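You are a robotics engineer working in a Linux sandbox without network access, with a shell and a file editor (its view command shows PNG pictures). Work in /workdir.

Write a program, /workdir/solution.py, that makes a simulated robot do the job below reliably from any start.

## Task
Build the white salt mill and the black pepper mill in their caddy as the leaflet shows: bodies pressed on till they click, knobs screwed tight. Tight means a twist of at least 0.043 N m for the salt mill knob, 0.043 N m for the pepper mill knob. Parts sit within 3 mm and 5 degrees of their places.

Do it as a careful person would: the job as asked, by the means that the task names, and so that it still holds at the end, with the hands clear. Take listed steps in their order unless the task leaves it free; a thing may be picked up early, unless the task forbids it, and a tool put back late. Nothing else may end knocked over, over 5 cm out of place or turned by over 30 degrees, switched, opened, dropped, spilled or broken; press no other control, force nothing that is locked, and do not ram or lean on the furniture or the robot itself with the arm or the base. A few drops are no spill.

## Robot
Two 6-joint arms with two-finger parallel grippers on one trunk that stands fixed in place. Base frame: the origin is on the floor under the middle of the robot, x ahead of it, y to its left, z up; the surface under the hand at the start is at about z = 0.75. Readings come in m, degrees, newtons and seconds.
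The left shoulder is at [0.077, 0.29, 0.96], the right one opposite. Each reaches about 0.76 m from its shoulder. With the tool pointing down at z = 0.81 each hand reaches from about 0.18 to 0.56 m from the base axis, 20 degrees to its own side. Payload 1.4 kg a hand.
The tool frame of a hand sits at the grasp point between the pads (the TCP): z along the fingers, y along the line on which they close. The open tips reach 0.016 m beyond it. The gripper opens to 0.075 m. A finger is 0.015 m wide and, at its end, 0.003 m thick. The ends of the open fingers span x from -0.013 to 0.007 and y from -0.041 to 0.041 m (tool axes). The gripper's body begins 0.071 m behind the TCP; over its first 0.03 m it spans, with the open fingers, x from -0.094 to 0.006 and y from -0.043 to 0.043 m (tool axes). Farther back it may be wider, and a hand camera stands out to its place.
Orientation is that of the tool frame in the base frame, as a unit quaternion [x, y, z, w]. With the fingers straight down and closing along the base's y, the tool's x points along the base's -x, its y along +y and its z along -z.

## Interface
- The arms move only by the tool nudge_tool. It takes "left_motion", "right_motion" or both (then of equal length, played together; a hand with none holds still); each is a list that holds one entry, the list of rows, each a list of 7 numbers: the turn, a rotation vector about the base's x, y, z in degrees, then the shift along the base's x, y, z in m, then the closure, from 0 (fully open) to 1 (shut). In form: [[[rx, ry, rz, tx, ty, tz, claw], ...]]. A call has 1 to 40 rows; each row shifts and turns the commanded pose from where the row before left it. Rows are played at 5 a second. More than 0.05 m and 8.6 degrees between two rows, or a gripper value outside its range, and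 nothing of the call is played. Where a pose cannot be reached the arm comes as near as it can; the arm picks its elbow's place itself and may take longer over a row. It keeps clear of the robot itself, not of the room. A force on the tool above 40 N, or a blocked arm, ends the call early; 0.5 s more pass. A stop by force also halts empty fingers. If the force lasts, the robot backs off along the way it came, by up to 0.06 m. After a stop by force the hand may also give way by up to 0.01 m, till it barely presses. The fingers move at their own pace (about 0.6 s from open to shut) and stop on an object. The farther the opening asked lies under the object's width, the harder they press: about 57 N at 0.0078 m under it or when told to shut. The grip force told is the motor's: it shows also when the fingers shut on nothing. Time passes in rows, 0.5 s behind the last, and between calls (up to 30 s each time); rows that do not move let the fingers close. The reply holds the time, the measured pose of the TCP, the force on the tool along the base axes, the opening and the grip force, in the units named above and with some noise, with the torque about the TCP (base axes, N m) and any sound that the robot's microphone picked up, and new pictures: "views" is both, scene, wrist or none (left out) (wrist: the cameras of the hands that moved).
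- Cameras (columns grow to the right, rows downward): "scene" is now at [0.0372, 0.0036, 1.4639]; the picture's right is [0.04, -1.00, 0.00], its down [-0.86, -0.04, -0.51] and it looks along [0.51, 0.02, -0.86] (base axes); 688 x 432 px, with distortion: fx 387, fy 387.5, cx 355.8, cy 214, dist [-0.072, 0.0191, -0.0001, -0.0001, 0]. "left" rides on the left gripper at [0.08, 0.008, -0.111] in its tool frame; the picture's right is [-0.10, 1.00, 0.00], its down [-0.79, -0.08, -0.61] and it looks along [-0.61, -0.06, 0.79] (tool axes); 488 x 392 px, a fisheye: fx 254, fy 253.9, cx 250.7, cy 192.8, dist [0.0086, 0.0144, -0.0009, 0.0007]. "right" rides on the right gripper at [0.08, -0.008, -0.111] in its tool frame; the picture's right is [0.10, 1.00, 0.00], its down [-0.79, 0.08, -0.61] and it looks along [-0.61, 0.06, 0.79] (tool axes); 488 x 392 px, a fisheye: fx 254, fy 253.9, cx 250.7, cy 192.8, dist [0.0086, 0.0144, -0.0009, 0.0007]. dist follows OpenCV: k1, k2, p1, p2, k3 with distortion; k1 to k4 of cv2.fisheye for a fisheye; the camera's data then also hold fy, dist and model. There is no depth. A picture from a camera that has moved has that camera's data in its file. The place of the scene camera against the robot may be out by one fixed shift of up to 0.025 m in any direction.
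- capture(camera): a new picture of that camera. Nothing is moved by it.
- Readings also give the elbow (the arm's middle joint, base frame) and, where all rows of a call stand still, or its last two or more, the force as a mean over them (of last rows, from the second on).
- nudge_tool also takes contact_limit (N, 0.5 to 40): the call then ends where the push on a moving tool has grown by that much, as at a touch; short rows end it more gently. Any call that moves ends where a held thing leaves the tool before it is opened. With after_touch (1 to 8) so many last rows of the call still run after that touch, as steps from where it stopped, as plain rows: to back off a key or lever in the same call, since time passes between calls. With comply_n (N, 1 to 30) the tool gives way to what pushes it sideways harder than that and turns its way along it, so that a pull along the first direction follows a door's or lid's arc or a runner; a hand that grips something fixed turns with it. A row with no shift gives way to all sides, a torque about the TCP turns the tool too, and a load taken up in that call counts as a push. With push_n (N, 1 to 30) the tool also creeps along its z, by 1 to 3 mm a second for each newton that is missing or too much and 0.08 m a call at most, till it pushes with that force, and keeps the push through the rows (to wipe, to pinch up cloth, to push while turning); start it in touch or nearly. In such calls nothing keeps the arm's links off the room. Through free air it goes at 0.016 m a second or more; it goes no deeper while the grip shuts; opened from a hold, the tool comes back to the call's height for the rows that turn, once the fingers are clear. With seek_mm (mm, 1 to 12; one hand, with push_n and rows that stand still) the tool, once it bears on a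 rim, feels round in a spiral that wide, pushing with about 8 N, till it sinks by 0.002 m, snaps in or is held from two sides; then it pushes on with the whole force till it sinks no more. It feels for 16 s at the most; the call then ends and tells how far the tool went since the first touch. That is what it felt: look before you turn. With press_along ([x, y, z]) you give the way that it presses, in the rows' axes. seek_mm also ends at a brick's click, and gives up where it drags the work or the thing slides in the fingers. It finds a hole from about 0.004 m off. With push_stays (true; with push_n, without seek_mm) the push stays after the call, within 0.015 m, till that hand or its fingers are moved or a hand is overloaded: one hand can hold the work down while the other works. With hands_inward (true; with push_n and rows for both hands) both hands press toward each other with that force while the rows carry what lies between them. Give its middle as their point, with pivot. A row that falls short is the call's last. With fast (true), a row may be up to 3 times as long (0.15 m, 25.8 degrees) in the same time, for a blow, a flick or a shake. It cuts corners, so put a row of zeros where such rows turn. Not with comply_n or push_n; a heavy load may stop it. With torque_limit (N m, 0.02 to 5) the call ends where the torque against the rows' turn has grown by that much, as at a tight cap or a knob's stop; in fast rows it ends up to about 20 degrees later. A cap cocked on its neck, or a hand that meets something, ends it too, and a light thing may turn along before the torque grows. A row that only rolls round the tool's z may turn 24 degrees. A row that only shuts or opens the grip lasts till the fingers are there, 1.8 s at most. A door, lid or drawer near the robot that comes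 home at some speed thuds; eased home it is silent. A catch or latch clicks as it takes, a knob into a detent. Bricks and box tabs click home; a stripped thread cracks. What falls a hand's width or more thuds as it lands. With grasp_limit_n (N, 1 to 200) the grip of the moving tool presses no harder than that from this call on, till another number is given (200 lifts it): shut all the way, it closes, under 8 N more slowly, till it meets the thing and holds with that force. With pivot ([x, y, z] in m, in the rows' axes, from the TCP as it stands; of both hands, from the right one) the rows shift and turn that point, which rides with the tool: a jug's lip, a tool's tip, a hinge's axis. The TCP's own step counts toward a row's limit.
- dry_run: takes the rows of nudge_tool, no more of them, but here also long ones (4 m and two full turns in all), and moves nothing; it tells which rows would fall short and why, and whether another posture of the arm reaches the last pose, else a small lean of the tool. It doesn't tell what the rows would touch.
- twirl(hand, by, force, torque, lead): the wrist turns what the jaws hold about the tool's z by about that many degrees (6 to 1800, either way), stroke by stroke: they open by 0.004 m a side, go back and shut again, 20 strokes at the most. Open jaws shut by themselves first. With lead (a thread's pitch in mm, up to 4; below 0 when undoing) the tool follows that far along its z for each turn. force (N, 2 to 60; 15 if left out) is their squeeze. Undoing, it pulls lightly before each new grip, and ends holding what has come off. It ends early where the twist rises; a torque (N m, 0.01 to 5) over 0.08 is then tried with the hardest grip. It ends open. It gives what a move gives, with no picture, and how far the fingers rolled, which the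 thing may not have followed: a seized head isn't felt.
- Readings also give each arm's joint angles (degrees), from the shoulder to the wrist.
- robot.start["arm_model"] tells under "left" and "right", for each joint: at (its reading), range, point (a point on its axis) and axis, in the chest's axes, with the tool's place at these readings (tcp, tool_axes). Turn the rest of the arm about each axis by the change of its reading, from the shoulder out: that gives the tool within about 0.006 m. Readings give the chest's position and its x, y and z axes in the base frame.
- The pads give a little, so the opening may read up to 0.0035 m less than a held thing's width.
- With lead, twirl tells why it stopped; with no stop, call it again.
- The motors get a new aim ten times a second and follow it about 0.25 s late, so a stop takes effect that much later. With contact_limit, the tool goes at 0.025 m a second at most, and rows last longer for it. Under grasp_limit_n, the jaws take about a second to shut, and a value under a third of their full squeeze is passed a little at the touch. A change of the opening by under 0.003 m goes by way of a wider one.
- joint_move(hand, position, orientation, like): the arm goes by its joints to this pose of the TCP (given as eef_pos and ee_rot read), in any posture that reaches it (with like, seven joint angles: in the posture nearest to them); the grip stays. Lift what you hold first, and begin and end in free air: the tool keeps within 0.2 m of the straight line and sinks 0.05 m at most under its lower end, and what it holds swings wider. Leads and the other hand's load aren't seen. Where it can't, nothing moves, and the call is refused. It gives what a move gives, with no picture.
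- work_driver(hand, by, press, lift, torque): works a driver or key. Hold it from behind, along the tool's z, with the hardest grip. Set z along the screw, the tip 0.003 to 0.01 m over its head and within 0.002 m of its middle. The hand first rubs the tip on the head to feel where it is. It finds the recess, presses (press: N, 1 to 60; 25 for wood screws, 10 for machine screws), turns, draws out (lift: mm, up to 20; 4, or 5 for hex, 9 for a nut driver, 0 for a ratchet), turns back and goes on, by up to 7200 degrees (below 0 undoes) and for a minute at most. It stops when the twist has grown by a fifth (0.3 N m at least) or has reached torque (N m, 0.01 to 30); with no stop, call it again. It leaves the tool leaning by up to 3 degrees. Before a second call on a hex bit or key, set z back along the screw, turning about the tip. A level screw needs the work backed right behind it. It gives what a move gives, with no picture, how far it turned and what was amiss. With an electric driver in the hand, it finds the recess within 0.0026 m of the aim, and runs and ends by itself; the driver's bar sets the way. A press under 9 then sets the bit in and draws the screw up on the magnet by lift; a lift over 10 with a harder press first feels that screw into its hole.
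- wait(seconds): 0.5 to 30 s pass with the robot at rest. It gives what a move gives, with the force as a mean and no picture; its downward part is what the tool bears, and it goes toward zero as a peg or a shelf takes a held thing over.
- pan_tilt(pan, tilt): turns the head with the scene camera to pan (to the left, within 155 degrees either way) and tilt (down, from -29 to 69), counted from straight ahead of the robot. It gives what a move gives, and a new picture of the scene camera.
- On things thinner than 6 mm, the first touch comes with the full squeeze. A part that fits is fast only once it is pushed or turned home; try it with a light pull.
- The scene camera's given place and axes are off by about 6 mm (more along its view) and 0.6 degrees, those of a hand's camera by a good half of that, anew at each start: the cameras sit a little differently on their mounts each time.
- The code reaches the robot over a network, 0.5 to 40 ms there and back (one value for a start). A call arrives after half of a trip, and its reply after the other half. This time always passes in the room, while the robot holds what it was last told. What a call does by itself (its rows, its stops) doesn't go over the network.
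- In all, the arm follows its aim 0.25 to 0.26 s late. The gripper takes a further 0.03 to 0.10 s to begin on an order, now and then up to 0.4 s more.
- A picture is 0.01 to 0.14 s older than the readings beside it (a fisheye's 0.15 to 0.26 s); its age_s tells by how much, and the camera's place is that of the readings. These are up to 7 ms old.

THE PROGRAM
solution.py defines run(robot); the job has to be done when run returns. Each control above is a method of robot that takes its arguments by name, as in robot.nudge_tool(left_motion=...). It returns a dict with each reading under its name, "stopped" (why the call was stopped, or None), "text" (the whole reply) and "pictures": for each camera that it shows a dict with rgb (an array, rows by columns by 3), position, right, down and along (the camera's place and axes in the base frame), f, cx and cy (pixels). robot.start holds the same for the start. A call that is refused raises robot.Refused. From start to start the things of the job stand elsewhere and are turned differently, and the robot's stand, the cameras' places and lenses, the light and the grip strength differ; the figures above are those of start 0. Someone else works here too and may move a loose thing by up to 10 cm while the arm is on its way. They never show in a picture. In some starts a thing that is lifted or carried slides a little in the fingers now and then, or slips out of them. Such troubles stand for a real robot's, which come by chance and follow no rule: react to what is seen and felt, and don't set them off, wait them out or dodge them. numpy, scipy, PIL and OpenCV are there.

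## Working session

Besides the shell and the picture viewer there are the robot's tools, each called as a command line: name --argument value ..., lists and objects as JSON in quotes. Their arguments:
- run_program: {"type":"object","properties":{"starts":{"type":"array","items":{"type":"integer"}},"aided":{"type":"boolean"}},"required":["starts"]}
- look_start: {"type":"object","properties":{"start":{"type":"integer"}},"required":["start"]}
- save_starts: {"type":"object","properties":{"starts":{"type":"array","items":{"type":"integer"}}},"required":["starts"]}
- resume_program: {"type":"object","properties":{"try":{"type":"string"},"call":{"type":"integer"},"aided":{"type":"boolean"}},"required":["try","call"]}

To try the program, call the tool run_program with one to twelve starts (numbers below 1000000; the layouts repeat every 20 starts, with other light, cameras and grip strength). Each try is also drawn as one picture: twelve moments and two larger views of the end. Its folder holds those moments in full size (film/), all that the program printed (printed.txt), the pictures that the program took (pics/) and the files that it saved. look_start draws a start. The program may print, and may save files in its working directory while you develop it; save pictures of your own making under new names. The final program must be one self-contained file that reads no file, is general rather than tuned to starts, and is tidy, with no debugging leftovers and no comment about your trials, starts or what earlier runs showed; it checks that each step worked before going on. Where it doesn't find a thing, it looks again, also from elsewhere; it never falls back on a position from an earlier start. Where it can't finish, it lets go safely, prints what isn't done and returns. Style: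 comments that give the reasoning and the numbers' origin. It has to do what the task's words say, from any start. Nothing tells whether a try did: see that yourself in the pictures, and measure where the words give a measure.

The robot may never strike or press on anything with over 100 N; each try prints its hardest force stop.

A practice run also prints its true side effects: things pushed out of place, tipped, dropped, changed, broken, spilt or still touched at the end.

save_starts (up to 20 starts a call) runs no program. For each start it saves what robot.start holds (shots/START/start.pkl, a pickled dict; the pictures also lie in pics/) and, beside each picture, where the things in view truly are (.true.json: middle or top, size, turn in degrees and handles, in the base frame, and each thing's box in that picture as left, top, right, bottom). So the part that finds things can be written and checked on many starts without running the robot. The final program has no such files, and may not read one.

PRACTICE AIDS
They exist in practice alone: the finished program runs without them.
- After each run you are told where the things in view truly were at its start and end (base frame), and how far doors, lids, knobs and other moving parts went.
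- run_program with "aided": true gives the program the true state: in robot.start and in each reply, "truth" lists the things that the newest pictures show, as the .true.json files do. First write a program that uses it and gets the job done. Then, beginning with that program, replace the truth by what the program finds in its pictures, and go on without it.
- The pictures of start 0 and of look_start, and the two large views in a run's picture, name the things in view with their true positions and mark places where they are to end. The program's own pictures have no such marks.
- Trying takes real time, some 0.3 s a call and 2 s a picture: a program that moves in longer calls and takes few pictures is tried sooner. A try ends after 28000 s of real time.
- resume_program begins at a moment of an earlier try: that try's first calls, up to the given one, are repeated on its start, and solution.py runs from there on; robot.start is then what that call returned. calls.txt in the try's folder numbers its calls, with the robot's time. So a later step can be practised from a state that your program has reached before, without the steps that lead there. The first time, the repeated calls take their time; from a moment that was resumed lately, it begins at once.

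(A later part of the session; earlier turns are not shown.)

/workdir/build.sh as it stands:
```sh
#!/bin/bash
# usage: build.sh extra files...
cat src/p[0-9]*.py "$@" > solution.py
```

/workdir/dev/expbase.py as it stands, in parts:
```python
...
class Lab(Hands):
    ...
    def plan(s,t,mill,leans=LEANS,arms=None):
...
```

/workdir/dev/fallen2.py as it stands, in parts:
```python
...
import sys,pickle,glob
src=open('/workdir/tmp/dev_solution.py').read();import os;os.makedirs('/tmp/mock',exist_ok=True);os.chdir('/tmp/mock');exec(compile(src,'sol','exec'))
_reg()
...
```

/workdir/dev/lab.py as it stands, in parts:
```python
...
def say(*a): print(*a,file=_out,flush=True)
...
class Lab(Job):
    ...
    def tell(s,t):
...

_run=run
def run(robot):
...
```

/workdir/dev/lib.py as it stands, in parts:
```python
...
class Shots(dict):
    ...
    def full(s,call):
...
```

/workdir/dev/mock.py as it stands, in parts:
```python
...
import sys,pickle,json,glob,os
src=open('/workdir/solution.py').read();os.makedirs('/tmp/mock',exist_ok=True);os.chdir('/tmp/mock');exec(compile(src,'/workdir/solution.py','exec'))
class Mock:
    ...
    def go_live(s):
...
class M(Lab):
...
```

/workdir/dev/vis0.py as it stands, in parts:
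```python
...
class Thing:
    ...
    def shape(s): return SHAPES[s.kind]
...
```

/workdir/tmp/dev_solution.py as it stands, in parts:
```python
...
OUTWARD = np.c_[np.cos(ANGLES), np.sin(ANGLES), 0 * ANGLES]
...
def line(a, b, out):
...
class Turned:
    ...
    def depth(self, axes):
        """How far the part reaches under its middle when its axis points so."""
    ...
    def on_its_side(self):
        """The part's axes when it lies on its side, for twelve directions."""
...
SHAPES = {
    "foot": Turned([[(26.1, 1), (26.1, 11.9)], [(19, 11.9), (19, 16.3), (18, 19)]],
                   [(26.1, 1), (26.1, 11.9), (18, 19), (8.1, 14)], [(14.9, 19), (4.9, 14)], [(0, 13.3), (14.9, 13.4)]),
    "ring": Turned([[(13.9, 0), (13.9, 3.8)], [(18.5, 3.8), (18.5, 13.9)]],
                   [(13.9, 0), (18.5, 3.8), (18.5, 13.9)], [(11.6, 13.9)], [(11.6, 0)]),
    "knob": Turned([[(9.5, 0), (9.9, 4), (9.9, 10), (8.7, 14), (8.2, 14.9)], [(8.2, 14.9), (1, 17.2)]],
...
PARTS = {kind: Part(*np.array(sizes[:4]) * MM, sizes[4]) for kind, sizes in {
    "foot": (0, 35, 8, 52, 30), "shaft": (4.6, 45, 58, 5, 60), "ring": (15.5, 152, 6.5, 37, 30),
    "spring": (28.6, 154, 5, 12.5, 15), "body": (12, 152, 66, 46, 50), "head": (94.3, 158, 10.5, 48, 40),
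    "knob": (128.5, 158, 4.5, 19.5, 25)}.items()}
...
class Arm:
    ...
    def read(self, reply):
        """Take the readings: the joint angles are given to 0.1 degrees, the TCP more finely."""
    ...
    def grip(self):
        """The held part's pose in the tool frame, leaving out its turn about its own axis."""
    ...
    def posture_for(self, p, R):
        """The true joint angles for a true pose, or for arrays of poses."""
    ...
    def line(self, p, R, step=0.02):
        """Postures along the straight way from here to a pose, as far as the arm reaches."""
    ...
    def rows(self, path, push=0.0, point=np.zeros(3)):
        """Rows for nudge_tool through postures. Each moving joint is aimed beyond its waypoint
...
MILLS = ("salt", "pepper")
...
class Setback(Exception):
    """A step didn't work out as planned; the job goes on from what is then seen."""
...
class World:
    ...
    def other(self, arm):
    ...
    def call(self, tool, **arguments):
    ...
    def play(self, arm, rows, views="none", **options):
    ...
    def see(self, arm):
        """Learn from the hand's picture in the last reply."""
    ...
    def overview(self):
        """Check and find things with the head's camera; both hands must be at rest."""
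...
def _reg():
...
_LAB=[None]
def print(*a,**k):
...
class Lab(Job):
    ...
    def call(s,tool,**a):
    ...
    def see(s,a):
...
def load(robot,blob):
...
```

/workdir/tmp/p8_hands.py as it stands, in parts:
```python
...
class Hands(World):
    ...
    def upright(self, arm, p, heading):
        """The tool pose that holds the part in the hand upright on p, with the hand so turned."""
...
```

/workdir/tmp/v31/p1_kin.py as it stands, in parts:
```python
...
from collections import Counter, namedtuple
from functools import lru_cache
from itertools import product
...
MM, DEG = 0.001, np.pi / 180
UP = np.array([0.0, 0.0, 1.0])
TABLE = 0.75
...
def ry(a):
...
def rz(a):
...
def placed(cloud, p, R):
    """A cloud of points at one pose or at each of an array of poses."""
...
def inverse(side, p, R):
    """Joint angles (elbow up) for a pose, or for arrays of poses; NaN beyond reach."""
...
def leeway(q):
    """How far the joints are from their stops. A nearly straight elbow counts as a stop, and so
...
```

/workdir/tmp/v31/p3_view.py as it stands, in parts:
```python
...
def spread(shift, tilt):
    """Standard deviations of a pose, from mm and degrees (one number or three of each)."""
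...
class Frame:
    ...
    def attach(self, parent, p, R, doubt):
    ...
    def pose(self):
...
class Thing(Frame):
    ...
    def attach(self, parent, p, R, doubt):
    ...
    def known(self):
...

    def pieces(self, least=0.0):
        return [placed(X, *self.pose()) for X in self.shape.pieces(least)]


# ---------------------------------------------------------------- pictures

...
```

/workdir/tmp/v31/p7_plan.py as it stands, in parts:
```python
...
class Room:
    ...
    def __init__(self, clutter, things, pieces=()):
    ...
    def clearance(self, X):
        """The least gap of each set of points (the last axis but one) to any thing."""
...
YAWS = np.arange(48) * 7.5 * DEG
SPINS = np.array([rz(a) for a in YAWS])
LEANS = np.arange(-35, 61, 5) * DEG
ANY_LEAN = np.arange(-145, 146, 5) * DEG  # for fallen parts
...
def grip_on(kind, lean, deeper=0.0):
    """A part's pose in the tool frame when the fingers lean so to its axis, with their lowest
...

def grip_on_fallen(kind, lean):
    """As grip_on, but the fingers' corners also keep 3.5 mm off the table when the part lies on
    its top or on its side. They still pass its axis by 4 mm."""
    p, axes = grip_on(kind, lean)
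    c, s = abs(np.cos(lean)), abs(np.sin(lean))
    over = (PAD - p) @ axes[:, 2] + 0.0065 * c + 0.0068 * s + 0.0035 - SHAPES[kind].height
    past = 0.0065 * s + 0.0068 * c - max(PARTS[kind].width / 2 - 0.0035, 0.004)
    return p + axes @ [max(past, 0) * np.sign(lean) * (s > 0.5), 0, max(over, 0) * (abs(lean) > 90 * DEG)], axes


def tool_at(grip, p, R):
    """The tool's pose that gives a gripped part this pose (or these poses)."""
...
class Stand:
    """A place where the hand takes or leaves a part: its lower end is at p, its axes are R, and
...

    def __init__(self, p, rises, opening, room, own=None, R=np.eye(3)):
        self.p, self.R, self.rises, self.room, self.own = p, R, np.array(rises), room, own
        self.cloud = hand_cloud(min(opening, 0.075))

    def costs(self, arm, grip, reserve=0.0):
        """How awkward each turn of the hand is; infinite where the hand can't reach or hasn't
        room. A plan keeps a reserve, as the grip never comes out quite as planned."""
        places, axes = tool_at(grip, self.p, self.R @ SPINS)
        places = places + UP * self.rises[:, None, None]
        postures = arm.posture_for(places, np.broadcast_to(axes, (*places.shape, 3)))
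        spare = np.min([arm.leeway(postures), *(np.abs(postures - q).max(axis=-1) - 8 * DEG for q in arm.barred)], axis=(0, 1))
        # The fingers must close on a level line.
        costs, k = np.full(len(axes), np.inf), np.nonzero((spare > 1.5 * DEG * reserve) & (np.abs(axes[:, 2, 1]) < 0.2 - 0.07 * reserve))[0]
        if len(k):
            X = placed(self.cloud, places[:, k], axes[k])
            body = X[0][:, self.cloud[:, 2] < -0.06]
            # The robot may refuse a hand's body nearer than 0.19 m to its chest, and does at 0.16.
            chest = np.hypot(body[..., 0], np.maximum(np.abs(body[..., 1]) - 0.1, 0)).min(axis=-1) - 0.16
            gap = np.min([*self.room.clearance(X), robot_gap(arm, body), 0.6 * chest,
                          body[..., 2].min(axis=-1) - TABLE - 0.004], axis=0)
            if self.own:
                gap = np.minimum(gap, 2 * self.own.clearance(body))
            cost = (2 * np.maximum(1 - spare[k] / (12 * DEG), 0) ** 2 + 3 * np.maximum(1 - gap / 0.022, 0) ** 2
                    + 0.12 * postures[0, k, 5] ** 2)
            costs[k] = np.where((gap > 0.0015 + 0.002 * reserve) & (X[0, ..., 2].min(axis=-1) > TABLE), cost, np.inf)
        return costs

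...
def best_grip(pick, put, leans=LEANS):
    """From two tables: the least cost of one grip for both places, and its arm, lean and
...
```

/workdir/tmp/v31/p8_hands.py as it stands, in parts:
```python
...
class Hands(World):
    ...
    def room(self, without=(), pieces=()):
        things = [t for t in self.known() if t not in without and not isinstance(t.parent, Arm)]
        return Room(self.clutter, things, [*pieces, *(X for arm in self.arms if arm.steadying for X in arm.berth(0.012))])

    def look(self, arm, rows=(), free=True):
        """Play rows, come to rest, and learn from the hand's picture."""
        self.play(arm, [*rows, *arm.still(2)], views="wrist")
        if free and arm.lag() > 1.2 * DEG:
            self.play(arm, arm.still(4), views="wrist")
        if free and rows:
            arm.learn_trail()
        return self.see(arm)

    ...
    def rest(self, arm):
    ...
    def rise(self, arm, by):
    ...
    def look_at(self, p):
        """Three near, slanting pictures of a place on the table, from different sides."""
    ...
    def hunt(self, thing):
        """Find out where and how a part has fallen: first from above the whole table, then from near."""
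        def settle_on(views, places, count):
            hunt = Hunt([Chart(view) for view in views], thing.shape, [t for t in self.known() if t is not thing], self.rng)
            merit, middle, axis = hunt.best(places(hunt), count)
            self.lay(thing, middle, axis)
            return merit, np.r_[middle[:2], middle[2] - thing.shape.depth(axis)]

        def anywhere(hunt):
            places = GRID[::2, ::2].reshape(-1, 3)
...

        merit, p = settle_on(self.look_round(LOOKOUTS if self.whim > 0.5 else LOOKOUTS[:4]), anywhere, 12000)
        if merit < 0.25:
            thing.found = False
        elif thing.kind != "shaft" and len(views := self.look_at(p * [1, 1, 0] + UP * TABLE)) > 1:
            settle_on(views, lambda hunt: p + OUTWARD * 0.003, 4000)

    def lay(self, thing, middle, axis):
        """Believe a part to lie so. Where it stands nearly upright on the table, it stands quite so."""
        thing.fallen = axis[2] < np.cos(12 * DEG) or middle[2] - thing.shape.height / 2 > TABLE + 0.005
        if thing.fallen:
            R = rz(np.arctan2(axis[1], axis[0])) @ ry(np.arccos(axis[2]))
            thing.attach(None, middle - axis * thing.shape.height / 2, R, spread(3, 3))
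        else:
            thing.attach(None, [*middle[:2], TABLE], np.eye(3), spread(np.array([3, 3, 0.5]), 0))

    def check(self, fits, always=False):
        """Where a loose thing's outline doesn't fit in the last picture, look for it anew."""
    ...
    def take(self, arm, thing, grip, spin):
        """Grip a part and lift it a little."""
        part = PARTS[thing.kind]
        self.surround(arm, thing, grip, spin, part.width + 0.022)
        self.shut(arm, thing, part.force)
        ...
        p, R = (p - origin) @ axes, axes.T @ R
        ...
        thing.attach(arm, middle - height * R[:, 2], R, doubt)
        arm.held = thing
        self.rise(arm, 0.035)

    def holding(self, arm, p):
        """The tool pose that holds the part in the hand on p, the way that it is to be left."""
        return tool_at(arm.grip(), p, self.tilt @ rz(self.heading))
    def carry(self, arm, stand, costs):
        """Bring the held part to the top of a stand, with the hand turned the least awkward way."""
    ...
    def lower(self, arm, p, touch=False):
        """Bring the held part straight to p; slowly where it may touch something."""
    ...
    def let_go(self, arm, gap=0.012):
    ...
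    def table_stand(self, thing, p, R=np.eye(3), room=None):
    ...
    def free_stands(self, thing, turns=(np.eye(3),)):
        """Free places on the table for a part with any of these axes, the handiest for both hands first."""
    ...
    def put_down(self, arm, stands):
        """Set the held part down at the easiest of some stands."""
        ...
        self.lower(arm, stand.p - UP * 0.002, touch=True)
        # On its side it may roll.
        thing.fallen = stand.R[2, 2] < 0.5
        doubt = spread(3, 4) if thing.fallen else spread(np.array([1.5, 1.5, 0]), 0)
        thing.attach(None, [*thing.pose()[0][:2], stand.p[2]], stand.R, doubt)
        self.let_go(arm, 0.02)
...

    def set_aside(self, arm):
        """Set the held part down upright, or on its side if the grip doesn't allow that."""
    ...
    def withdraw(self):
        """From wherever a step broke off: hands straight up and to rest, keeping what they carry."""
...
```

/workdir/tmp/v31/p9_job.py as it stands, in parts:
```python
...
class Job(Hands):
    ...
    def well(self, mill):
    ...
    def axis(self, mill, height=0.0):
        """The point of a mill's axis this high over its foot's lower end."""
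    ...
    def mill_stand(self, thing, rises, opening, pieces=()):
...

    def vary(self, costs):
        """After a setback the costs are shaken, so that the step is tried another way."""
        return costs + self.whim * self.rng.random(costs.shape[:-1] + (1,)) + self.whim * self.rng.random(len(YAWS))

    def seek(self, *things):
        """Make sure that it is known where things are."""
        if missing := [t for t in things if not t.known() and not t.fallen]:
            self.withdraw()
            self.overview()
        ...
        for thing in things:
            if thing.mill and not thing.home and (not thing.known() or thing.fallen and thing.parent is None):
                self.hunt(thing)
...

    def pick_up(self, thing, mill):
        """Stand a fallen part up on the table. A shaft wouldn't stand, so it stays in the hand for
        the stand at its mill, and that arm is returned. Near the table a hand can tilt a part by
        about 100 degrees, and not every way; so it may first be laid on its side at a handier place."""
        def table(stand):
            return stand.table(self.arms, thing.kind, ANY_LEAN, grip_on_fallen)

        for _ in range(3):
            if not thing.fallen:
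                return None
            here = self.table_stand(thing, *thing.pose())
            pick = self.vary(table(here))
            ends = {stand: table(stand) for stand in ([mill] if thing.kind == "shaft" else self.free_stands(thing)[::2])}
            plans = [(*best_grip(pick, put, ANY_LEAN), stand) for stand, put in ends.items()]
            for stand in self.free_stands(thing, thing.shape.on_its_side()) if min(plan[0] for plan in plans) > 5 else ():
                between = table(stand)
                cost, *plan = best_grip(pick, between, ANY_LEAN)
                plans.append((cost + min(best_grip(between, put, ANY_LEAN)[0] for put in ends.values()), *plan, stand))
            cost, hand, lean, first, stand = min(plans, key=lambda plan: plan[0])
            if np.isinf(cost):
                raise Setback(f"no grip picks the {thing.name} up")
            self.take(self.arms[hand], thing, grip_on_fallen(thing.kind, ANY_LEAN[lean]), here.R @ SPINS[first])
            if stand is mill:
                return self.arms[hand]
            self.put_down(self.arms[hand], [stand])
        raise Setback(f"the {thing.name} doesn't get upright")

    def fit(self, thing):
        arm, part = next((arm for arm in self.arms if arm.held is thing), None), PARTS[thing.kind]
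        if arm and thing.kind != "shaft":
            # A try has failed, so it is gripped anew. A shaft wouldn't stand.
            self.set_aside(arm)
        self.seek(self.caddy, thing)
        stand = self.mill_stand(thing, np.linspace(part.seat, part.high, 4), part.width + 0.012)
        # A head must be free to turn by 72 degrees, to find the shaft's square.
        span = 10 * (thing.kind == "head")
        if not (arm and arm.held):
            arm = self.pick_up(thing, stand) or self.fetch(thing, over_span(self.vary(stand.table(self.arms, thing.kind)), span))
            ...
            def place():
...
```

```bash
cd /workdir; python3 - <<'E'
def sub(f,*pairs):
    s=open(f).read()
    for a,b in zip(pairs[::2],pairs[1::2]):
        assert s.count(a)==1,(f,a,s.count(a))
        s=s.replace(a,b)
    open(f,'w').write(s)
sub('src/p3_view.py','''    def pieces(self, least=0.0):
        return [placed(X, *self.pose())''','''    def upright(self):
        return self.pose()[1][2, 2] > np.cos(12 * DEG)

    def pieces(self, least=0.0):
        return [placed(X, *self.pose())''')
sub('src/p1_kin.py','from functools import lru_cache','from functools import lru_cache, partial')
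sub('src/p7_plan.py','''def grip_on_fallen(kind, lean):''','''def grip_on_fallen(kind, lean, deeper=0.0):''','''    p, axes = grip_on(kind, lean)
    c, s =''','''    p, axes = grip_on(kind, lean, deeper)
    c, s =''')
sub('src/p8_hands.py',
'''        things = [t for t in self.known() if t not in without and not isinstance(t.parent, Arm)]
''','''        carried = [arm.held for arm in self.arms if not arm.steadying]
        things = [t for t in self.known() if t not in without and t not in carried]
''',
'''        if merit < 0.25:
            thing.found = False
        elif thing.kind != "shaft" and len(views := self.look_at(p * [1, 1, 0] + UP * TABLE)) > 1:
            settle_on(views, lambda hunt: p + OUTWARD * 0.003, 4000)
''','''        # Only near pictures tell a round part's top from its bottom.
        if merit > 0.25 and thing.kind != "shaft" and len(views := self.look_at(p * [1, 1, 0] + UP * TABLE)) > 1:
            merit, _ = settle_on(views, lambda hunt: p + OUTWARD * 0.003, 4000)
        thing.found, thing.fallen = merit > 0.25, True
''',
'''        """Believe a part to lie so. Where it stands nearly upright on the table, it stands quite so."""
        thing.fallen = axis[2] < np.cos(12 * DEG) or middle[2] - thing.shape.height / 2 > TABLE + 0.005
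        if thing.fallen:
            R = rz(np.arctan2(axis[1], axis[0])) @ ry(np.arccos(axis[2]))
            thing.attach(None, middle - axis * thing.shape.height / 2, R, spread(3, 3))
        else:
''','''        """Believe a part to lie so. Where it stands nearly upright on the table, it stands quite so."""
        R = rz(np.arctan2(axis[1], axis[0])) @ ry(np.arccos(axis[2]))
        thing.attach(None, middle - axis * thing.shape.height / 2, R, spread(3, 3))
        if thing.upright() and thing.kind != "shaft" and thing.p[2] < TABLE + 0.005:
''',
'''        """Grip a part and lift it a little."""
        part = PARTS[thing.kind]
''','''        """Grip a part, on the table or in the other hand, and lift it a little."""
        part = PARTS[thing.kind]
''',
'''        arm.held = thing
        self.rise(arm, 0.035)
''','''        arm.held = thing
        if self.other(arm).held is thing:
            self.let_go(self.other(arm), 0.02)
        self.rise(arm, 0.035)
''',
'''        # On its side it may roll.
        thing.fallen = stand.R[2, 2] < 0.5
        doubt = spread(3, 4) if thing.fallen else spread(np.array([1.5, 1.5, 0]), 0)
''','''        # On its side it may roll.
        doubt = spread(np.array([1.5, 1.5, 0]), 0) if thing.upright() else spread(3, 4)
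''',
'''    def set_aside(self, arm):''','''    def air_stands(self, thing):
        """Places between the hands, so high that a forearm under them clears the mills."""
        room = self.room([thing])
        return [self.table_stand(thing, np.array([x, y, 1.04]), room=room) for x in (0.36, 0.42) for y in (-0.1, 0, 0.1)]

    def hand_over(self, arm):
        """Hold the part upright in the air, from below if need be, and take it from above with the
        other hand, which is returned."""
        thing, taker, plans = arm.held, self.other(arm), []
        for stand in self.air_stands(thing):
            costs = self.vary(stand.costs(arm, arm.grip()))
            for k in (k for k in np.argsort(costs)[:6] if np.isfinite(costs[k])):
                berth = arm.berth(0.012, arm.posture_for(*tool_at(arm.grip(), stand.p, SPINS[k])))
                table = self.table_stand(thing, stand.p, room=self.room([thing], berth)).table([taker], thing.kind)
                cost, _, lean, first = best_grip(table, 0 * np.isinf(table))
                plans.append((cost + costs[k], stand, np.where(YAWS == YAWS[k], 0, np.inf), lean, first))
        cost, stand, heading, lean, first = min(plans, key=lambda plan: plan[0], default=[np.inf] * 5)
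        if np.isinf(cost):
            raise Setback(f"the {thing.name} can't be handed over")
        self.carry(arm, stand, heading)
        self.lower(arm, stand.p)
        arm.steadying = True
        self.take(taker, thing, grip_on(thing.kind, LEANS[lean]), SPINS[first])
        self.rest(taker)
        arm.steadying = False
        return taker

    def set_aside(self, arm):''',
'''    def look(self, arm, rows=(), free=True):''','''    def vary(self, costs):
        """After a setback the costs are shaken, so that the step is tried another way."""
        return costs + self.whim * self.rng.random(costs.shape[:-1] + (1,)) + self.whim * self.rng.random(len(YAWS))

    def look(self, arm, rows=(), free=True):''')
sub('src/p9_job.py','''    def vary(self, costs):
        """After a setback the costs are shaken, so that the step is tried another way."""
        return costs + self.whim * self.rng.random(costs.shape[:-1] + (1,)) + self.whim * self.rng.random(len(YAWS))

''','',
'''        if missing := [t for t in things if not t.known() and not t.fallen]:
''','''        # A knob or a spring nearly always lands upright, so at first it is looked for like that.
        toppled = [t for t in things if t.fallen and (t.kind not in ("knob", "spring") or self.whim > 0.5)]
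        if missing := [t for t in things if not t.known() and t not in toppled]:
''',
'''(not thing.known() or thing.fallen and thing.parent is None):''','''(not thing.known() or thing in toppled and thing.parent is None):''')
s=open('src/p9_job.py').read()
a=s.index('    def pick_up(');b=s.index('    def fit(self')
s=s[:a]+'''    def pick_up(self, thing, mill):
        """Stand a fallen part up on the table. A shaft wouldn't stand, so it stays in the hand for
        the stand at its mill, and that arm is returned. Near the table a hand can tilt a part by
        about 100 degrees, and not every way. So a flat part may have to change hands, and another
        may first be laid on its side at a handier place."""
        def table(stand, deeper=0.0):
            return stand.table(self.arms, thing.kind, ANY_LEAN, partial(grip_on_fallen, deeper=deeper))

        for _ in range(3):
            if thing.upright():
                return None
            here, shaft = self.table_stand(thing, *thing.pose()), thing.kind == "shaft"
            deeper = min(np.array([0, 15, -15, -30, -45] if shaft else [0]) * MM, key=lambda d: table(here, d).min() + 20 * abs(d))
            pick = self.vary(table(here, deeper))
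            ends = {stand: table(stand, deeper) for stand in ([mill] if shaft else self.free_stands(thing)[::2])}
            plans = [(*best_grip(pick, put, ANY_LEAN), stand) for stand, put in ends.items()]
            if min(plan[0] for plan in plans) > 5 and thing.kind in ("foot", "ring", "head"):
                plans = [(*best_grip(pick, table(stand), ANY_LEAN), None) for stand in self.air_stands(thing)]
            elif min(plan[0] for plan in plans) > 5:
                for stand in self.free_stands(thing, thing.shape.on_its_side()):
                    between = table(stand, deeper)
                    cost, *plan = best_grip(pick, between, ANY_LEAN)
                    plans.append((cost + min(best_grip(between, put, ANY_LEAN)[0] for put in ends.values()), *plan, stand))
            cost, hand, lean, first, stand = min(plans, key=lambda plan: plan[0])
            if np.isinf(cost):
                raise Setback(f"no grip picks the {thing.name} up")
            arm = self.arms[hand]
            self.take(arm, thing, grip_on_fallen(thing.kind, ANY_LEAN[lean], deeper), here.R @ SPINS[first])
            if stand is mill:
                return arm
            if stand:
                self.put_down(arm, [stand])
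            else:
                self.set_aside(self.hand_over(arm))
        raise Setback(f"the {thing.name} doesn't get upright")

'''+s[b:]
open('src/p9_job.py','w').write(s)
E
cat > dev/fallen4.py <<'E'
# kinematic mock of pick_up for synthetic fallen poses: fallen4.py START kind n
import sys
args=sys.argv[1:];sys.argv=sys.argv[:1]
src=open('/workdir/dev/mock.py').read().replace("/workdir/solution.py","/workdir/tmp/dev_solution.py");exec(src)
st,kind,n=int(args[0]),args[1],int(args[2]);rng=np.random.default_rng(st)
_out=open(f'flog{st}.txt','w');R=Mock(st);s=M(R);s.costs=[]
f=f'fstate{st}.pkl'
if not os.path.exists(f):
    s.call('x');s.call('x');s.overview()
    while R.k<len(R.A)-1:
        r=s.call('x')
        for a in s.arms:
            if a.name in r.get('pictures',{}): s.check(s.see(a),always=True)
    _reg();pickle.dump(s,open(f,'wb'))
for i in range(n):
    s=pickle.load(open(f,'rb'));_LAB[0]=s;s.robot=R;s.log=[];s.shots=[];s.scenes=[];R.k=len(R.A)-1;s.reply=R.A[-1];s.costs=[];s.calls=0
    for t in s.things: t.shape=SHAPES[t.kind]
    R.go_live();s.ready=True;R.t=0
    for a in s.arms: a.aim=a.read_pose;a.FRICTION=a.BY_LOAD=a.HANG=np.zeros(6);a.resting=False
    th=s.part(MILLS[i%2],kind)
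    for t in s.parts[:s.parts.index(th)]:
        t.home=True
        if t.kind=='foot': t.attach(s.caddy,s.well(t.mill),np.eye(3),np.zeros(6))
        else: t.attach(s.part(t.mill,'foot'),UP*PARTS[t.kind].seat,np.eye(3),np.zeros(6))
    room=s.room([th]);p0=th.pose()[0];sh=th.shape
    for _ in range(500):
        p=p0+(s.axis(th.mill)-p0)*rng.uniform(0,.9)+rng.normal(0,.04,3);az=rng.uniform(0,6.28)
        A=rz(az)@(ry(np.pi) if kind in('head','ring','foot') else sh.on_its_side()[0]);p[2]=TABLE+sh.depth(A[:,2])
        if room.clearance(placed(sh.cloud,p-A[:,2]*sh.height/2,A))>.002: break
    s.whim=.5;s.lay(th,p,A[:,2]);th.fallen=True
    log=[];tk=s.take
    def take(arm,thing,grip,spin):
        q,B=tool_at(grip,thing.pose()[0],spin);log.append('%s Lu %.0f az %.0f at %s'%(arm.name,-np.arctan2(grip[1][0,2],-grip[1][2,2])/DEG,np.arctan2(B[1,2],B[0,2])/DEG,(q*1000).round()));tk(arm,thing,grip,spin)
    s.take=take;part=PARTS[kind];t0=time.time()
    try: s.withdraw();s.pick_up(th,s.mill_stand(th,np.linspace(part.seat,part.high,4),part.width+.012));s.withdraw()
    except Setback as e: log.append('FAIL '+str(e))
    except Exception: log.append(traceback.format_exc())
    builtins.print(st,th.name,(p*1000).round(),'az %.0f'%(az/DEG),*log,*s.costs,'calls',s.calls,'%.0fs'%(time.time()-t0),flush=True)
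E
cat src/p[0-9]*.py dev/lab.py > tmp/dev_solution.py; export OMP_NUM_THREADS=1; (python3 dev/fallen4.py 102 head 4 & python3 dev/fallen4.py 107 head 4; wait) 2>&1 | cut -c1-260
```

```text
107 salt head [420. 165. 767.] az 177 FAIL no grip picks the salt head up calls 4 3s
102 salt head [431. 123. 767.] az 246 FAIL no grip picks the salt head up calls 4 3s
107 pepper head [ 469. -149.  767.] az 294 FAIL no grip picks the pepper head up calls 4 3s
102 pepper head [577. -49. 767.] az 87 FAIL no grip picks the pepper head up calls 4 3s
107 salt head [571. 302. 767.] az 257 FAIL no grip picks the salt head up calls 4 3s
102 salt head [279.  77. 767.] az 333 FAIL no grip picks the salt head up calls 4 3s
107 pepper head [ 468. -152.  767.] az 260 FAIL no grip picks the pepper head up calls 4 3s
102 pepper head [ 564. -176.  767.] az 178 FAIL no grip picks the pepper head up calls 4 3s
```

```bash
cd /workdir; cat > tmp/t1.py <<'E'
exec(open('/workdir/dev/lib.py').read())
for lean in (125,130,135,145,-125,-130,-135,-145):
    g=grip_on_fallen('head',lean*DEG);print('lean',lean)
    for z in (.9,.97,1.04,1.12,1.2):
        row=[]
        for x in (.36,.42,.5,.56):
            for y in (-.1,0,.1):
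                p,R=tool_at(g,np.array([x,y,z]),SPINS);q=inverse(1,p,R);l=leeway(q);k=l.argmax()
                row.append('%4.0f'%(l[k]/DEG))
        print('  z',z,' '.join(row),(q[k]/DEG).round())
E
python3 tmp/t1.py
```

```text
lean 125
  z 0.9  -49  -57  -57  -41  -57  -57  -25  -38  -53  -12  -25  -41 [ -21.   69.   25. -219.   -1.    1.]
  z 0.97  -41  -57  -57  -33  -47  -57  -21  -34  -44   -5  -24  -33 [ -21.   54.   32. -211.   -1.    1.]
  z 1.04  -27  -39  -51  -21  -32  -41  -12  -22  -30   -5  -14  -21 [ -21.   39.   35. -199.   -1.    1.]
  z 1.12   -8  -12  -19   -5  -10  -12    2   -5   -9    8    0   -5 [ -21.   24.   33. -183.   -1.    1.]
  z 1.2   12    5   -9   13   11    4   17   13   11   23   16   13 [ -21.   14.   26. -165.   -1.    1.]
lean 130
  z 0.9  -54  -57  -57  -44  -57  -57  -25  -46  -57  -13  -24  -37 [  -4.  110.  -70. -215.  -50.   83.]
  z 0.97  -46  -57  -57  -39  -53  -57  -27  -40  -50   -7  -29  -39 [ -22.   59.   28. -217.   -1.    1.]
  z 1.04  -35  -48  -57  -28  -40  -51  -16  -29  -38   -5  -21  -28 [ -22.   44.   32. -206.   -1.    1.]
  z 1.12  -17  -24  -26  -13  -20  -24   -6  -14  -19    2   -7  -13 [ -22.   29.   32. -191.   -1.    1.]
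  z 1.2    2    1  -10    4    1    0    9    4    1   15    8    4 [ -22.   18.   26. -174.   -1.    1.]
lean 135
  z 0.9  -57  -57  -57  -42  -57  -57  -29  -46  -57  -15  -31  -46 [  -6.   99.  -43. -224.  -44.   72.]
  z 0.97  -51  -57  -57  -39  -57  -57  -27  -43  -55  -13  -28  -43 [ -22.   64.   23. -221.   -1.    1.]
  z 1.04  -41  -56  -57  -35  -47  -57  -20  -36  -44   -7  -19  -34 [ -22.   49.   28. -212.   -1.    1.]
  z 1.12  -25  -34  -39  -20  -29  -35  -11  -21  -27   -2  -14  -20 [ -22.   34.   29. -198.   -1.    1.]
  z 1.2   -7   -9  -14   -4   -9   -9    2   -4   -8    9    1   -4 [ -22.   22.   24. -182.   -1.    1.]
lean 145
  z 0.9  -53  -57  -57  -45  -57  -57  -28  -38  -57  -15  -31  -39 [  -8.  112.  -64. -217.  -34.   72.]
  z 0.97  -57  -57  -57  -37  -57  -57  -30  -39  -57  -16  -33  -41 [  -7.  100.  -55. -219.  -35.   81.]
  z 1.04  -51  -57  -57  -40  -57  -57  -25  -42  -55  -12  -28  -37 [ -36.   92.  -56. -215.   35.  -89.]
  z 1.12  -39  -50  -57  -33  -43  -52  -14  -34  -41   -7  -15  -33 [ -22.   44.   21. -211.   -1.    1.]
  z 1.2  -22  -29  -31  -18  -25  -29  -10  -19  -24    3  -12  -18 [ -22.   32.   19. -196.   -1.    1.]
lean -125
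  z 0.9  -43  -57  -57  -34  -49  -57  -27  -32  -46  -45  -22  -32 [ -10.  111.  -58. -210.  -51. -118.]
  z 0.97  -40  -56  -57  -33  -46  -57  -14  -34  -43  -31  -17  -33 [ -31.   78.   -2. -211.   36.  149.]
  z 1.04  -35  -48  -57  -28  -40  -50   -9  -30  -37  -23  -20  -29 [ -32.   67.   -0. -207.   42.  141.]
  z 1.12  -28  -36  -44  -22  -31  -37   -8  -23  -28  -17  -11  -21 [ -11.   55.    3. -199.  -43. -139.]
  z 1.2  -19  -25  -30  -15  -21  -26    2  -16  -18  -17   -4  -13 [ -10.   49.   -6. -191.  -48. -130.]
lean -130
  z 0.9  -44  -57  -57  -31  -51  -57  -32  -34  -48  -57  -22  -33 [ -12.  107.  -48. -211.  -43. -128.]
  z 0.97  -42  -57  -57  -34  -48  -57  -16  -33  -45  -36  -19  -33 [ -11.  105.  -62. -211.  -49. -106.]
  z 1.04  -37  -51  -65  -31  -43  -53  -15  -32  -40  -29  -19  -30 [ -30.   69.    0. -208.   33.  148.]
  z 1.12  -29  -40  -48  -24  -33  -41   -9  -24  -31  -21  -13  -24 [ -31.   58.   -0. -202.   38.  139.]
  z 1.2  -20  -26  -31  -15  -23  -27   -1  -16  -21  -21   -5  -16 [ -32.   51.   -8. -194.   42.  130.]
lean -135
  z 0.9  -39  -57  -57  -32  -52  -57  -40  -28  -48  -57  -35  -27 [ -13.  117.  -66. -205.  -39. -127.]
  z 0.97  -44  -57  -57  -34  -50  -57  -23  -37  -47  -50  -20  -30 [ -31.  110.  -69. -208.   43.  109.]
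  z 1.04  -40  -54  -68  -32  -45  -56  -12  -34  -43  -35  -17  -33 [ -32.   99.  -62. -211.   45.   98.]
  z 1.12  -33  -43  -52  -26  -36  -45  -12  -27  -34  -27  -16  -27 [ -15.   60.   -1. -203.  -30. -145.]
  z 1.2  -23  -31  -36  -18  -26  -32   -5  -19  -24  -27   -5  -18 [ -14.   51.   -6. -195.  -35. -136.]
lean -145
  z 0.9  -40  -57  -57  -30  -45  -57  -57  -29  -41  -57  -57  -33 [ -18.  117.  -63. -204.  -19. -151.]
  z 0.97  -44  -57  -77  -30  -53  -57  -51  -34  -49  -57  -40  -32 [ -16.  105.  -55. -210.  -29. -126.]
  z 1.04  -43  -57  -72  -29  -49  -57  -23  -35  -46  -57  -17  -33 [ -15.   97.  -56. -211.  -34. -108.]
  z 1.12  -36  -49  -60  -29  -42  -51  -13  -30  -39  -57  -15  -29 [ -26.   68.  -13. -207.   22.  144.]
  z 1.2  -27  -37  -43  -21  -31  -39  -13  -22  -29  -54   -5  -21 [ -27.   58.  -15. -199.   26.  136.]
```

```bash
cd /workdir; cat > tmp/t1.py <<'E'
exec(open('/workdir/dev/lib.py').read())
res=[]
for x in (.34,.40,.46):
  for y in (-.05,0,.05):
   for z in (.97,1.03,1.09):
    for T in (40,55,70,85):
     for az in range(-180,-29,30):
        A=rz(az*DEG)@ry(T*DEG);P=np.array([x,y,z]);out=[]
        # taker (right)
        tk=[]
        for lean in LEANS[::2]:
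            p,R=tool_at(grip_on('head',lean),P,A@SPINS)
            tk.append(np.minimum(leeway(inverse(-1,p,R)),leeway(inverse(-1,p+A[:,2]*.045,R))))
        tk=np.max(tk,axis=0);tk=np.maximum(np.roll(tk,12),np.roll(tk,-12))
        for lean in (130,140,-130,-140):
            p,R=tool_at(grip_on_fallen('head',lean*DEG),P,A@SPINS);l=np.minimum(leeway(inverse(1,p,R)),tk);out.append(l.max()/DEG)
        res.append((min(out),x,y,z,T,az,*np.round(out)))
res.sort(reverse=True)
for r in res[:25]: print(np.array(r))
E
python3 tmp/t1.py
```

```text
[  29.05    0.46   -0.05    1.09   85.   -120.     36.     36.     29.     30.  ]
[  29.      0.46   -0.05    0.97   85.   -120.     36.     36.     29.     29.  ]
[  28.59    0.46    0.      1.03   85.   -120.     33.     32.     34.     29.  ]
[  28.59    0.46    0.      0.97   85.   -120.     34.     31.     34.     29.  ]
[  28.52    0.4     0.      1.09   85.   -120.     35.     32.     31.     29.  ]
[  28.52    0.4     0.      1.03   85.   -120.     33.     32.     31.     29.  ]
[  28.52    0.4     0.      0.97   85.   -120.     32.     31.     31.     29.  ]
[  27.84    0.34    0.      1.09   85.   -120.     32.     33.     28.     30.  ]
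[  27.84    0.34    0.      1.03   85.   -120.     28.     28.     28.     30.  ]
[  27.31    0.46    0.      1.09   85.   -120.     33.     32.     34.     27.  ]
[  27.3     0.46   -0.05    1.03   85.   -120.     36.     36.     27.     28.  ]
[  26.53    0.34    0.05    1.09   85.   -120.     32.     27.     36.     27.  ]
[  25.69    0.4     0.05    1.09   85.   -120.     29.     26.     35.     26.  ]
[  25.01    0.34    0.05    1.03   85.   -120.     29.     25.     34.     28.  ]
[  24.97    0.4    -0.05    1.09   85.   -120.     35.     35.     25.     26.  ]
[  24.09    0.4    -0.05    1.03   85.   -120.     33.     35.     24.     26.  ]
[  24.09    0.4    -0.05    0.97   85.   -120.     33.     35.     24.     26.  ]
[  23.84    0.46    0.05    1.03   85.   -120.     27.     24.     35.     25.  ]
[  23.47    0.34    0.05    0.97   85.   -120.     27.     23.     32.     28.  ]
[  23.38    0.34    0.      0.97   85.   -120.     23.     26.     28.     28.  ]
[  23.32    0.46    0.05    0.97   85.   -120.     28.     23.     37.     27.  ]
[  23.09    0.46    0.05    1.09   85.   -120.     29.     25.     33.     23.  ]
[  22.9     0.4     0.05    1.03   85.   -120.     27.     23.     35.     28.  ]
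[  22.9     0.4     0.05    0.97   85.   -120.     27.     23.     35.     28.  ]
[ 22.76   0.46   0.     1.09  85.   -90.    30.    32.    23.    23.  ]
```

```bash
cd /workdir; cat > dev/sub.py <<'E'
def sub(f,*pairs):
    s=open(f).read()
    for a,b in zip(pairs[::2],pairs[1::2]):
        assert s.count(a)==1,(f,a,s.count(a))
        s=s.replace(a,b)
    open(f,'w').write(s)
def between(f,a,b,new):
    s=open(f).read();i=s.index(a);j=s.index(b,i);open(f,'w').write(s[:i]+new+s[j:])
E
python3 - <<'E'
exec(open('dev/sub.py').read())
sub('src/p7_plan.py','''    def __init__(self, p, rises, opening, room, own=None, R=np.eye(3)):
        self.p, self.R, self.rises, self.room, self.own = p, R, np.array(rises), room, own
''','''    def __init__(self, p, rises, opening, room, own=None, R=np.eye(3), level=True):
        self.p, self.R, self.rises, self.room, self.own, self.level = p, R, np.array(rises), room, own, level
''','''        # The fingers must close on a level line.
        costs, k = np.full(len(axes), np.inf), np.nonzero((spare > 1.5 * DEG * reserve) & (np.abs(axes[:, 2, 1]) < 0.2 - 0.07 * reserve))[0]
''','''        # Fingers that come down round a part must close on a level line.
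        level = np.abs(axes[:, 2, 1]) * self.level < 0.2 - 0.07 * reserve
        costs, k = np.full(len(axes), np.inf), np.nonzero((spare > 1.5 * DEG * reserve) & level)[0]
''')
between('src/p8_hands.py','    def air_stands(','    def set_aside(','''    def air_stands(self, arm, thing):
        """Places high between the hands, where an arm can show a part's top to the other."""
        room = self.room([thing])
        return [Stand(np.array([0.4, 0, 1.02]), [0], 0.075, room, R=rz(-a * arm.side * DEG) @ ry(90 * DEG), level=False)
                for a in (75, 105, 135)]

    def hand_over(self, arm):
        """Pass the held part to the other hand, which takes it from its top and is returned. The
        two pairs of fingers close crosswise."""
        thing, taker, plans = arm.held, self.other(arm), []
        for stand in self.air_stands(arm, thing):
            costs = stand.costs(arm, arm.grip())
            for k in np.nonzero(np.isfinite(costs) & (np.abs(np.sin(YAWS)) > 0.85))[0]:
                berth = arm.berth(0.012, arm.posture_for(*tool_at(arm.grip(), stand.p, stand.R @ SPINS[k])))
                table = self.vary(self.table_stand(thing, stand.p, stand.R, self.room([thing], berth)).table([taker], thing.kind))
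                cost, _, lean, first = best_grip(table, np.zeros_like(table))
                plans.append((cost + costs[k], stand, np.where(YAWS == YAWS[k], 0, np.inf), lean, first))
        cost, stand, heading, lean, first = min(plans, key=lambda plan: plan[0], default=[np.inf] * 5)
        if np.isinf(cost):
            raise Setback(f"the {thing.name} can't be handed over")
        self.carry(arm, stand, heading)
        arm.steadying = True
        self.take(taker, thing, grip_on(thing.kind, LEANS[lean]), stand.R @ SPINS[first])
        self.rest(taker)
        arm.steadying = False
        return taker

''')
sub('src/p8_hands.py','''        if self.other(arm).held is thing:
            self.let_go(self.other(arm), 0.02)
''','''        if (giver := self.other(arm)).held is thing:
            self.let_go(giver, 0.016)
            p, R = giver.pose()
            self.play(giver, giver.rows(giver.line(p - 0.07 * R[:, 2], R, step=0.011)))
''')
sub('src/p9_job.py','''                plans = [(*best_grip(pick, table(stand), ANY_LEAN), None) for stand in self.air_stands(thing)]
''','''                air = [np.min([table(stand)[k] for stand in self.air_stands(arm, thing)], axis=0) for k, arm in enumerate(self.arms)]
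                plans = [(*best_grip(pick, np.where(np.abs(np.sin(YAWS)) > 0.85, air, np.inf), ANY_LEAN), None)]
''')
E
cat src/p[0-9]*.py dev/lab.py > tmp/dev_solution.py; export OMP_NUM_THREADS=1; (python3 dev/fallen4.py 102 head 4 & python3 dev/fallen4.py 107 head 4; wait) 2>&1 | cut -c1-260
```

```text
107 salt head [420. 165. 767.] az 177 left Lu -130 az -48 at [416. 169. 778.] right Lu -25 az 45 at [ 381.  -19. 1023.] DOWN calls 27 6s
102 salt head [431. 123. 767.] az 246 right Lu -135 az 51 at [428. 118. 779.] left Lu -10 az -75 at [ 393.   25. 1021.] DOWN calls 27 6s
107 pepper head [ 469. -149.  767.] az 294 left Lu -130 az -21 at [ 464. -147.  778.] right Lu -25 az 45 at [ 381.  -19. 1023.] DOWN calls 27 6s
102 pepper head [577. -49. 767.] az 87 right Lu -130 az 95 at [578. -56. 778.] left Lu -30 az -45 at [ 381.   19. 1024.] DOWN calls 28 6s
107 salt head [571. 302. 767.] az 257 left Lu -130 az 32 at [566. 299. 778.] right Lu -25 az 45 at [ 381.  -19. 1023.] DOWN calls 27 6s
102 salt head [279.  77. 767.] az 333 right Lu -135 az 108 at [281.  72. 779.] left Lu -10 az -75 at [ 393.   25. 1021.] DOWN calls 27 6s
107 pepper head [ 468. -152.  767.] az 260 right Lu -130 az 35 at [ 463. -155.  778.] left Lu -25 az -45 at [ 381.   19. 1023.] DOWN calls 27 6s
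102 pepper head [ 564. -176.  767.] az 178 right Lu -130 az 43 at [ 560. -180.  778.] left Lu -0 az -75 at [ 393.   24. 1020.] DOWN calls 27 6s
```

```bash
cd /workdir; cat > dev/exp20.py <<'E'

class Exp(Exp):
  """lay flat parts upside down and recover them"""
  def left_to_do(s):
    if not s.ready: return Job0.left_to_do(s)[:1]
    return [('fit the '+t.name,s.fit,t) for t in (s.part('salt','head'),s.part('pepper','head'),s.part(s.one,'ring'),s.part(s.one,'foot')) if t not in s.done]
  def fetch(s,t,put):
    if t in s.dropped: return super().fetch(t,put)
    here=s.table_stand(t,*t.pose());pick=here.table(s.arms,t.kind,ANY_LEAN,grip_on_fallen);plans=[]
    for up in (.004,.012,.025,.04):
      for st in s.free_stands(t)[:16:3]:
        for a in range(0,360,45):
          R=rz(a*DEG)@ry((100 if t.kind=='head' else 122)*DEG);z=s.table_stand(t,st.p+UP*(up+t.shape.depth(R[:,2]))-R[:,2]*t.shape.height/2,R,st.room)
          plans.append((*best_grip(pick,z.table(s.arms,t.kind,ANY_LEAN,grip_on_fallen),ANY_LEAN),z))
      cost,hand,lean,first,z=min(plans,key=lambda p:p[0])
      if cost<9: break
    arm=s.arms[hand];s.take(arm,t,grip_on_fallen(t.kind,ANY_LEAN[lean]),SPINS[first]);say('DROP',t.name,up)
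    s.dropped+=(t,);s.carry(arm,z,z.costs(arm,arm.grip()));s.lower(arm,z.p)
    t.found=False;t.fallen=True;s.watch=None;s.let_go(arm,.025);raise Setback('dropped on purpose')
  def hand_over(s,arm):
    say('hand_over',arm.name,s.calls);t=arm.held;r=super().hand_over(arm);say(' handed',s.calls,s.tell(t));return r
  def shut(s,arm,t,f):
    super().shut(arm,t,f);say('  shut',arm.name,'w%.1f'%(arm.opening*1000),'F',arm.force,'other F',s.other(arm).force)
E
sed -i 's/^_run=run$/_run=run;Job0=Job/' dev/lab.py; ./build.sh dev/lab.py dev/exp19.py dev/exp20.py; python3 -c "
import os;os.chdir('/tmp');exec(open('/workdir/solution.py').read())"
```

```text
(no output)
```

run_program --starts '[128]' --aided true

```text
start 128: the program ran to its end; ended at 397 s after 115 calls; force stops 0; side effects: none; picture: runs/032_start128/film.png
truly, at the start (base frame, m): mill caddy middle [0.536, -0.157, 0.759], turned -11.0 degrees; salt mill foot middle [0.575, 0.33, 0.759], turned -126.0 degrees; salt grinder shaft middle [0.57, 0.025, 0.819], turned -79.0 degrees; salt grinder ring middle [0.576, 0.202, 0.757], turned -155.0 degrees; mill spring middle [0.358, 0.056, 0.758], turned -174.0 degrees; salt mill head middle [0.643, 0.119, 0.767], turned 172.0 degrees; pepper mill foot middle [0.46, 0.029, 0.759], turned 110.0 degrees; pepper grinder shaft middle [0.582, -0.034, 0.819], turned -79.0 degrees; pepper grinder ring middle [0.413, -0.35, 0.757], turned 2.0 degrees; mill spring middle [0.653, -0.328, 0.758], turned 12.0 degrees; pepper mill head middle [0.554, -0.288, 0.767], turned 146.0 degrees; salt mill body middle [0.357, 0.174, 0.794], turned 19.0 degrees; salt mill knob middle [0.353, 0.234, 0.758], turned 171.0 degrees; pepper mill body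 middle [0.543, 0.119, 0.794], turned 166.0 degrees; pepper mill knob middle [0.686, -0.274, 0.758], turned 147.0 degrees; shaft holder middle [0.576, -0.005, 0.756], turned -79.0 degrees
truly, at the end (base frame, m): mill caddy middle [0.536, -0.157, 0.759], turned -11.0 degrees; salt mill foot middle [0.575, 0.33, 0.759], turned -126.0 degrees; salt grinder shaft middle [0.57, 0.025, 0.819], turned -79.0 degrees; salt grinder ring middle [0.576, 0.202, 0.757], turned -155.0 degrees; mill spring middle [0.358, 0.056, 0.758], turned -174.0 degrees; salt mill head middle [0.291, 0.071, 0.767], turned 127.0 degrees; pepper mill foot middle [0.464, 0.026, 0.76], turned 112.0 degrees; pepper grinder shaft middle [0.582, -0.034, 0.819], turned -79.0 degrees; pepper grinder ring middle [0.413, -0.35, 0.757], turned 2.0 degrees; pepper mill head middle [0.295, -0.103, 0.767], turned -169.0 degrees; salt mill body middle [0.357, 0.174, 0.794], turned 19.0 degrees; salt mill knob middle [0.353, 0.234, 0.758], turned 171.0 degrees; pepper mill body middle [0.543, 0.119, 0.794], turned 166.0 degrees; pepper mill knob middle [0.686, -0.274, 0.758], turned 147.0 degrees
SETBACK 24 Trying to fit the salt head: dropped on purpose.
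RESULT salt head tilt 0
SETBACK 76 Trying to fit the pepper head: dropped on purpose.
RESULT pepper head tilt 0
SETBACK 108 Trying to fit the salt ring: no clear way for the left hand.
SETBACK 109 Trying to fit the salt ring: no clear way for the left hand.
SETBACK 110 Trying to fit the salt ring: no clear way for the left hand.
SETBACK 111 Trying to fit the salt ring: no clear way for the left hand.
GIVEN UP salt ring
SETBACK 112 Trying to fit the salt foot: no clear way for the left hand.
SETBACK 113 Trying to fit the salt foot: no clear way for the left hand.
SETBACK 114 Trying to fit the salt foot: no clear way for the left hand.
SETBACK 115 Trying to fit the salt foot: no clear way for the left hand.
GIVEN UP salt foot
Both mills are built, and their knobs are tight.
```

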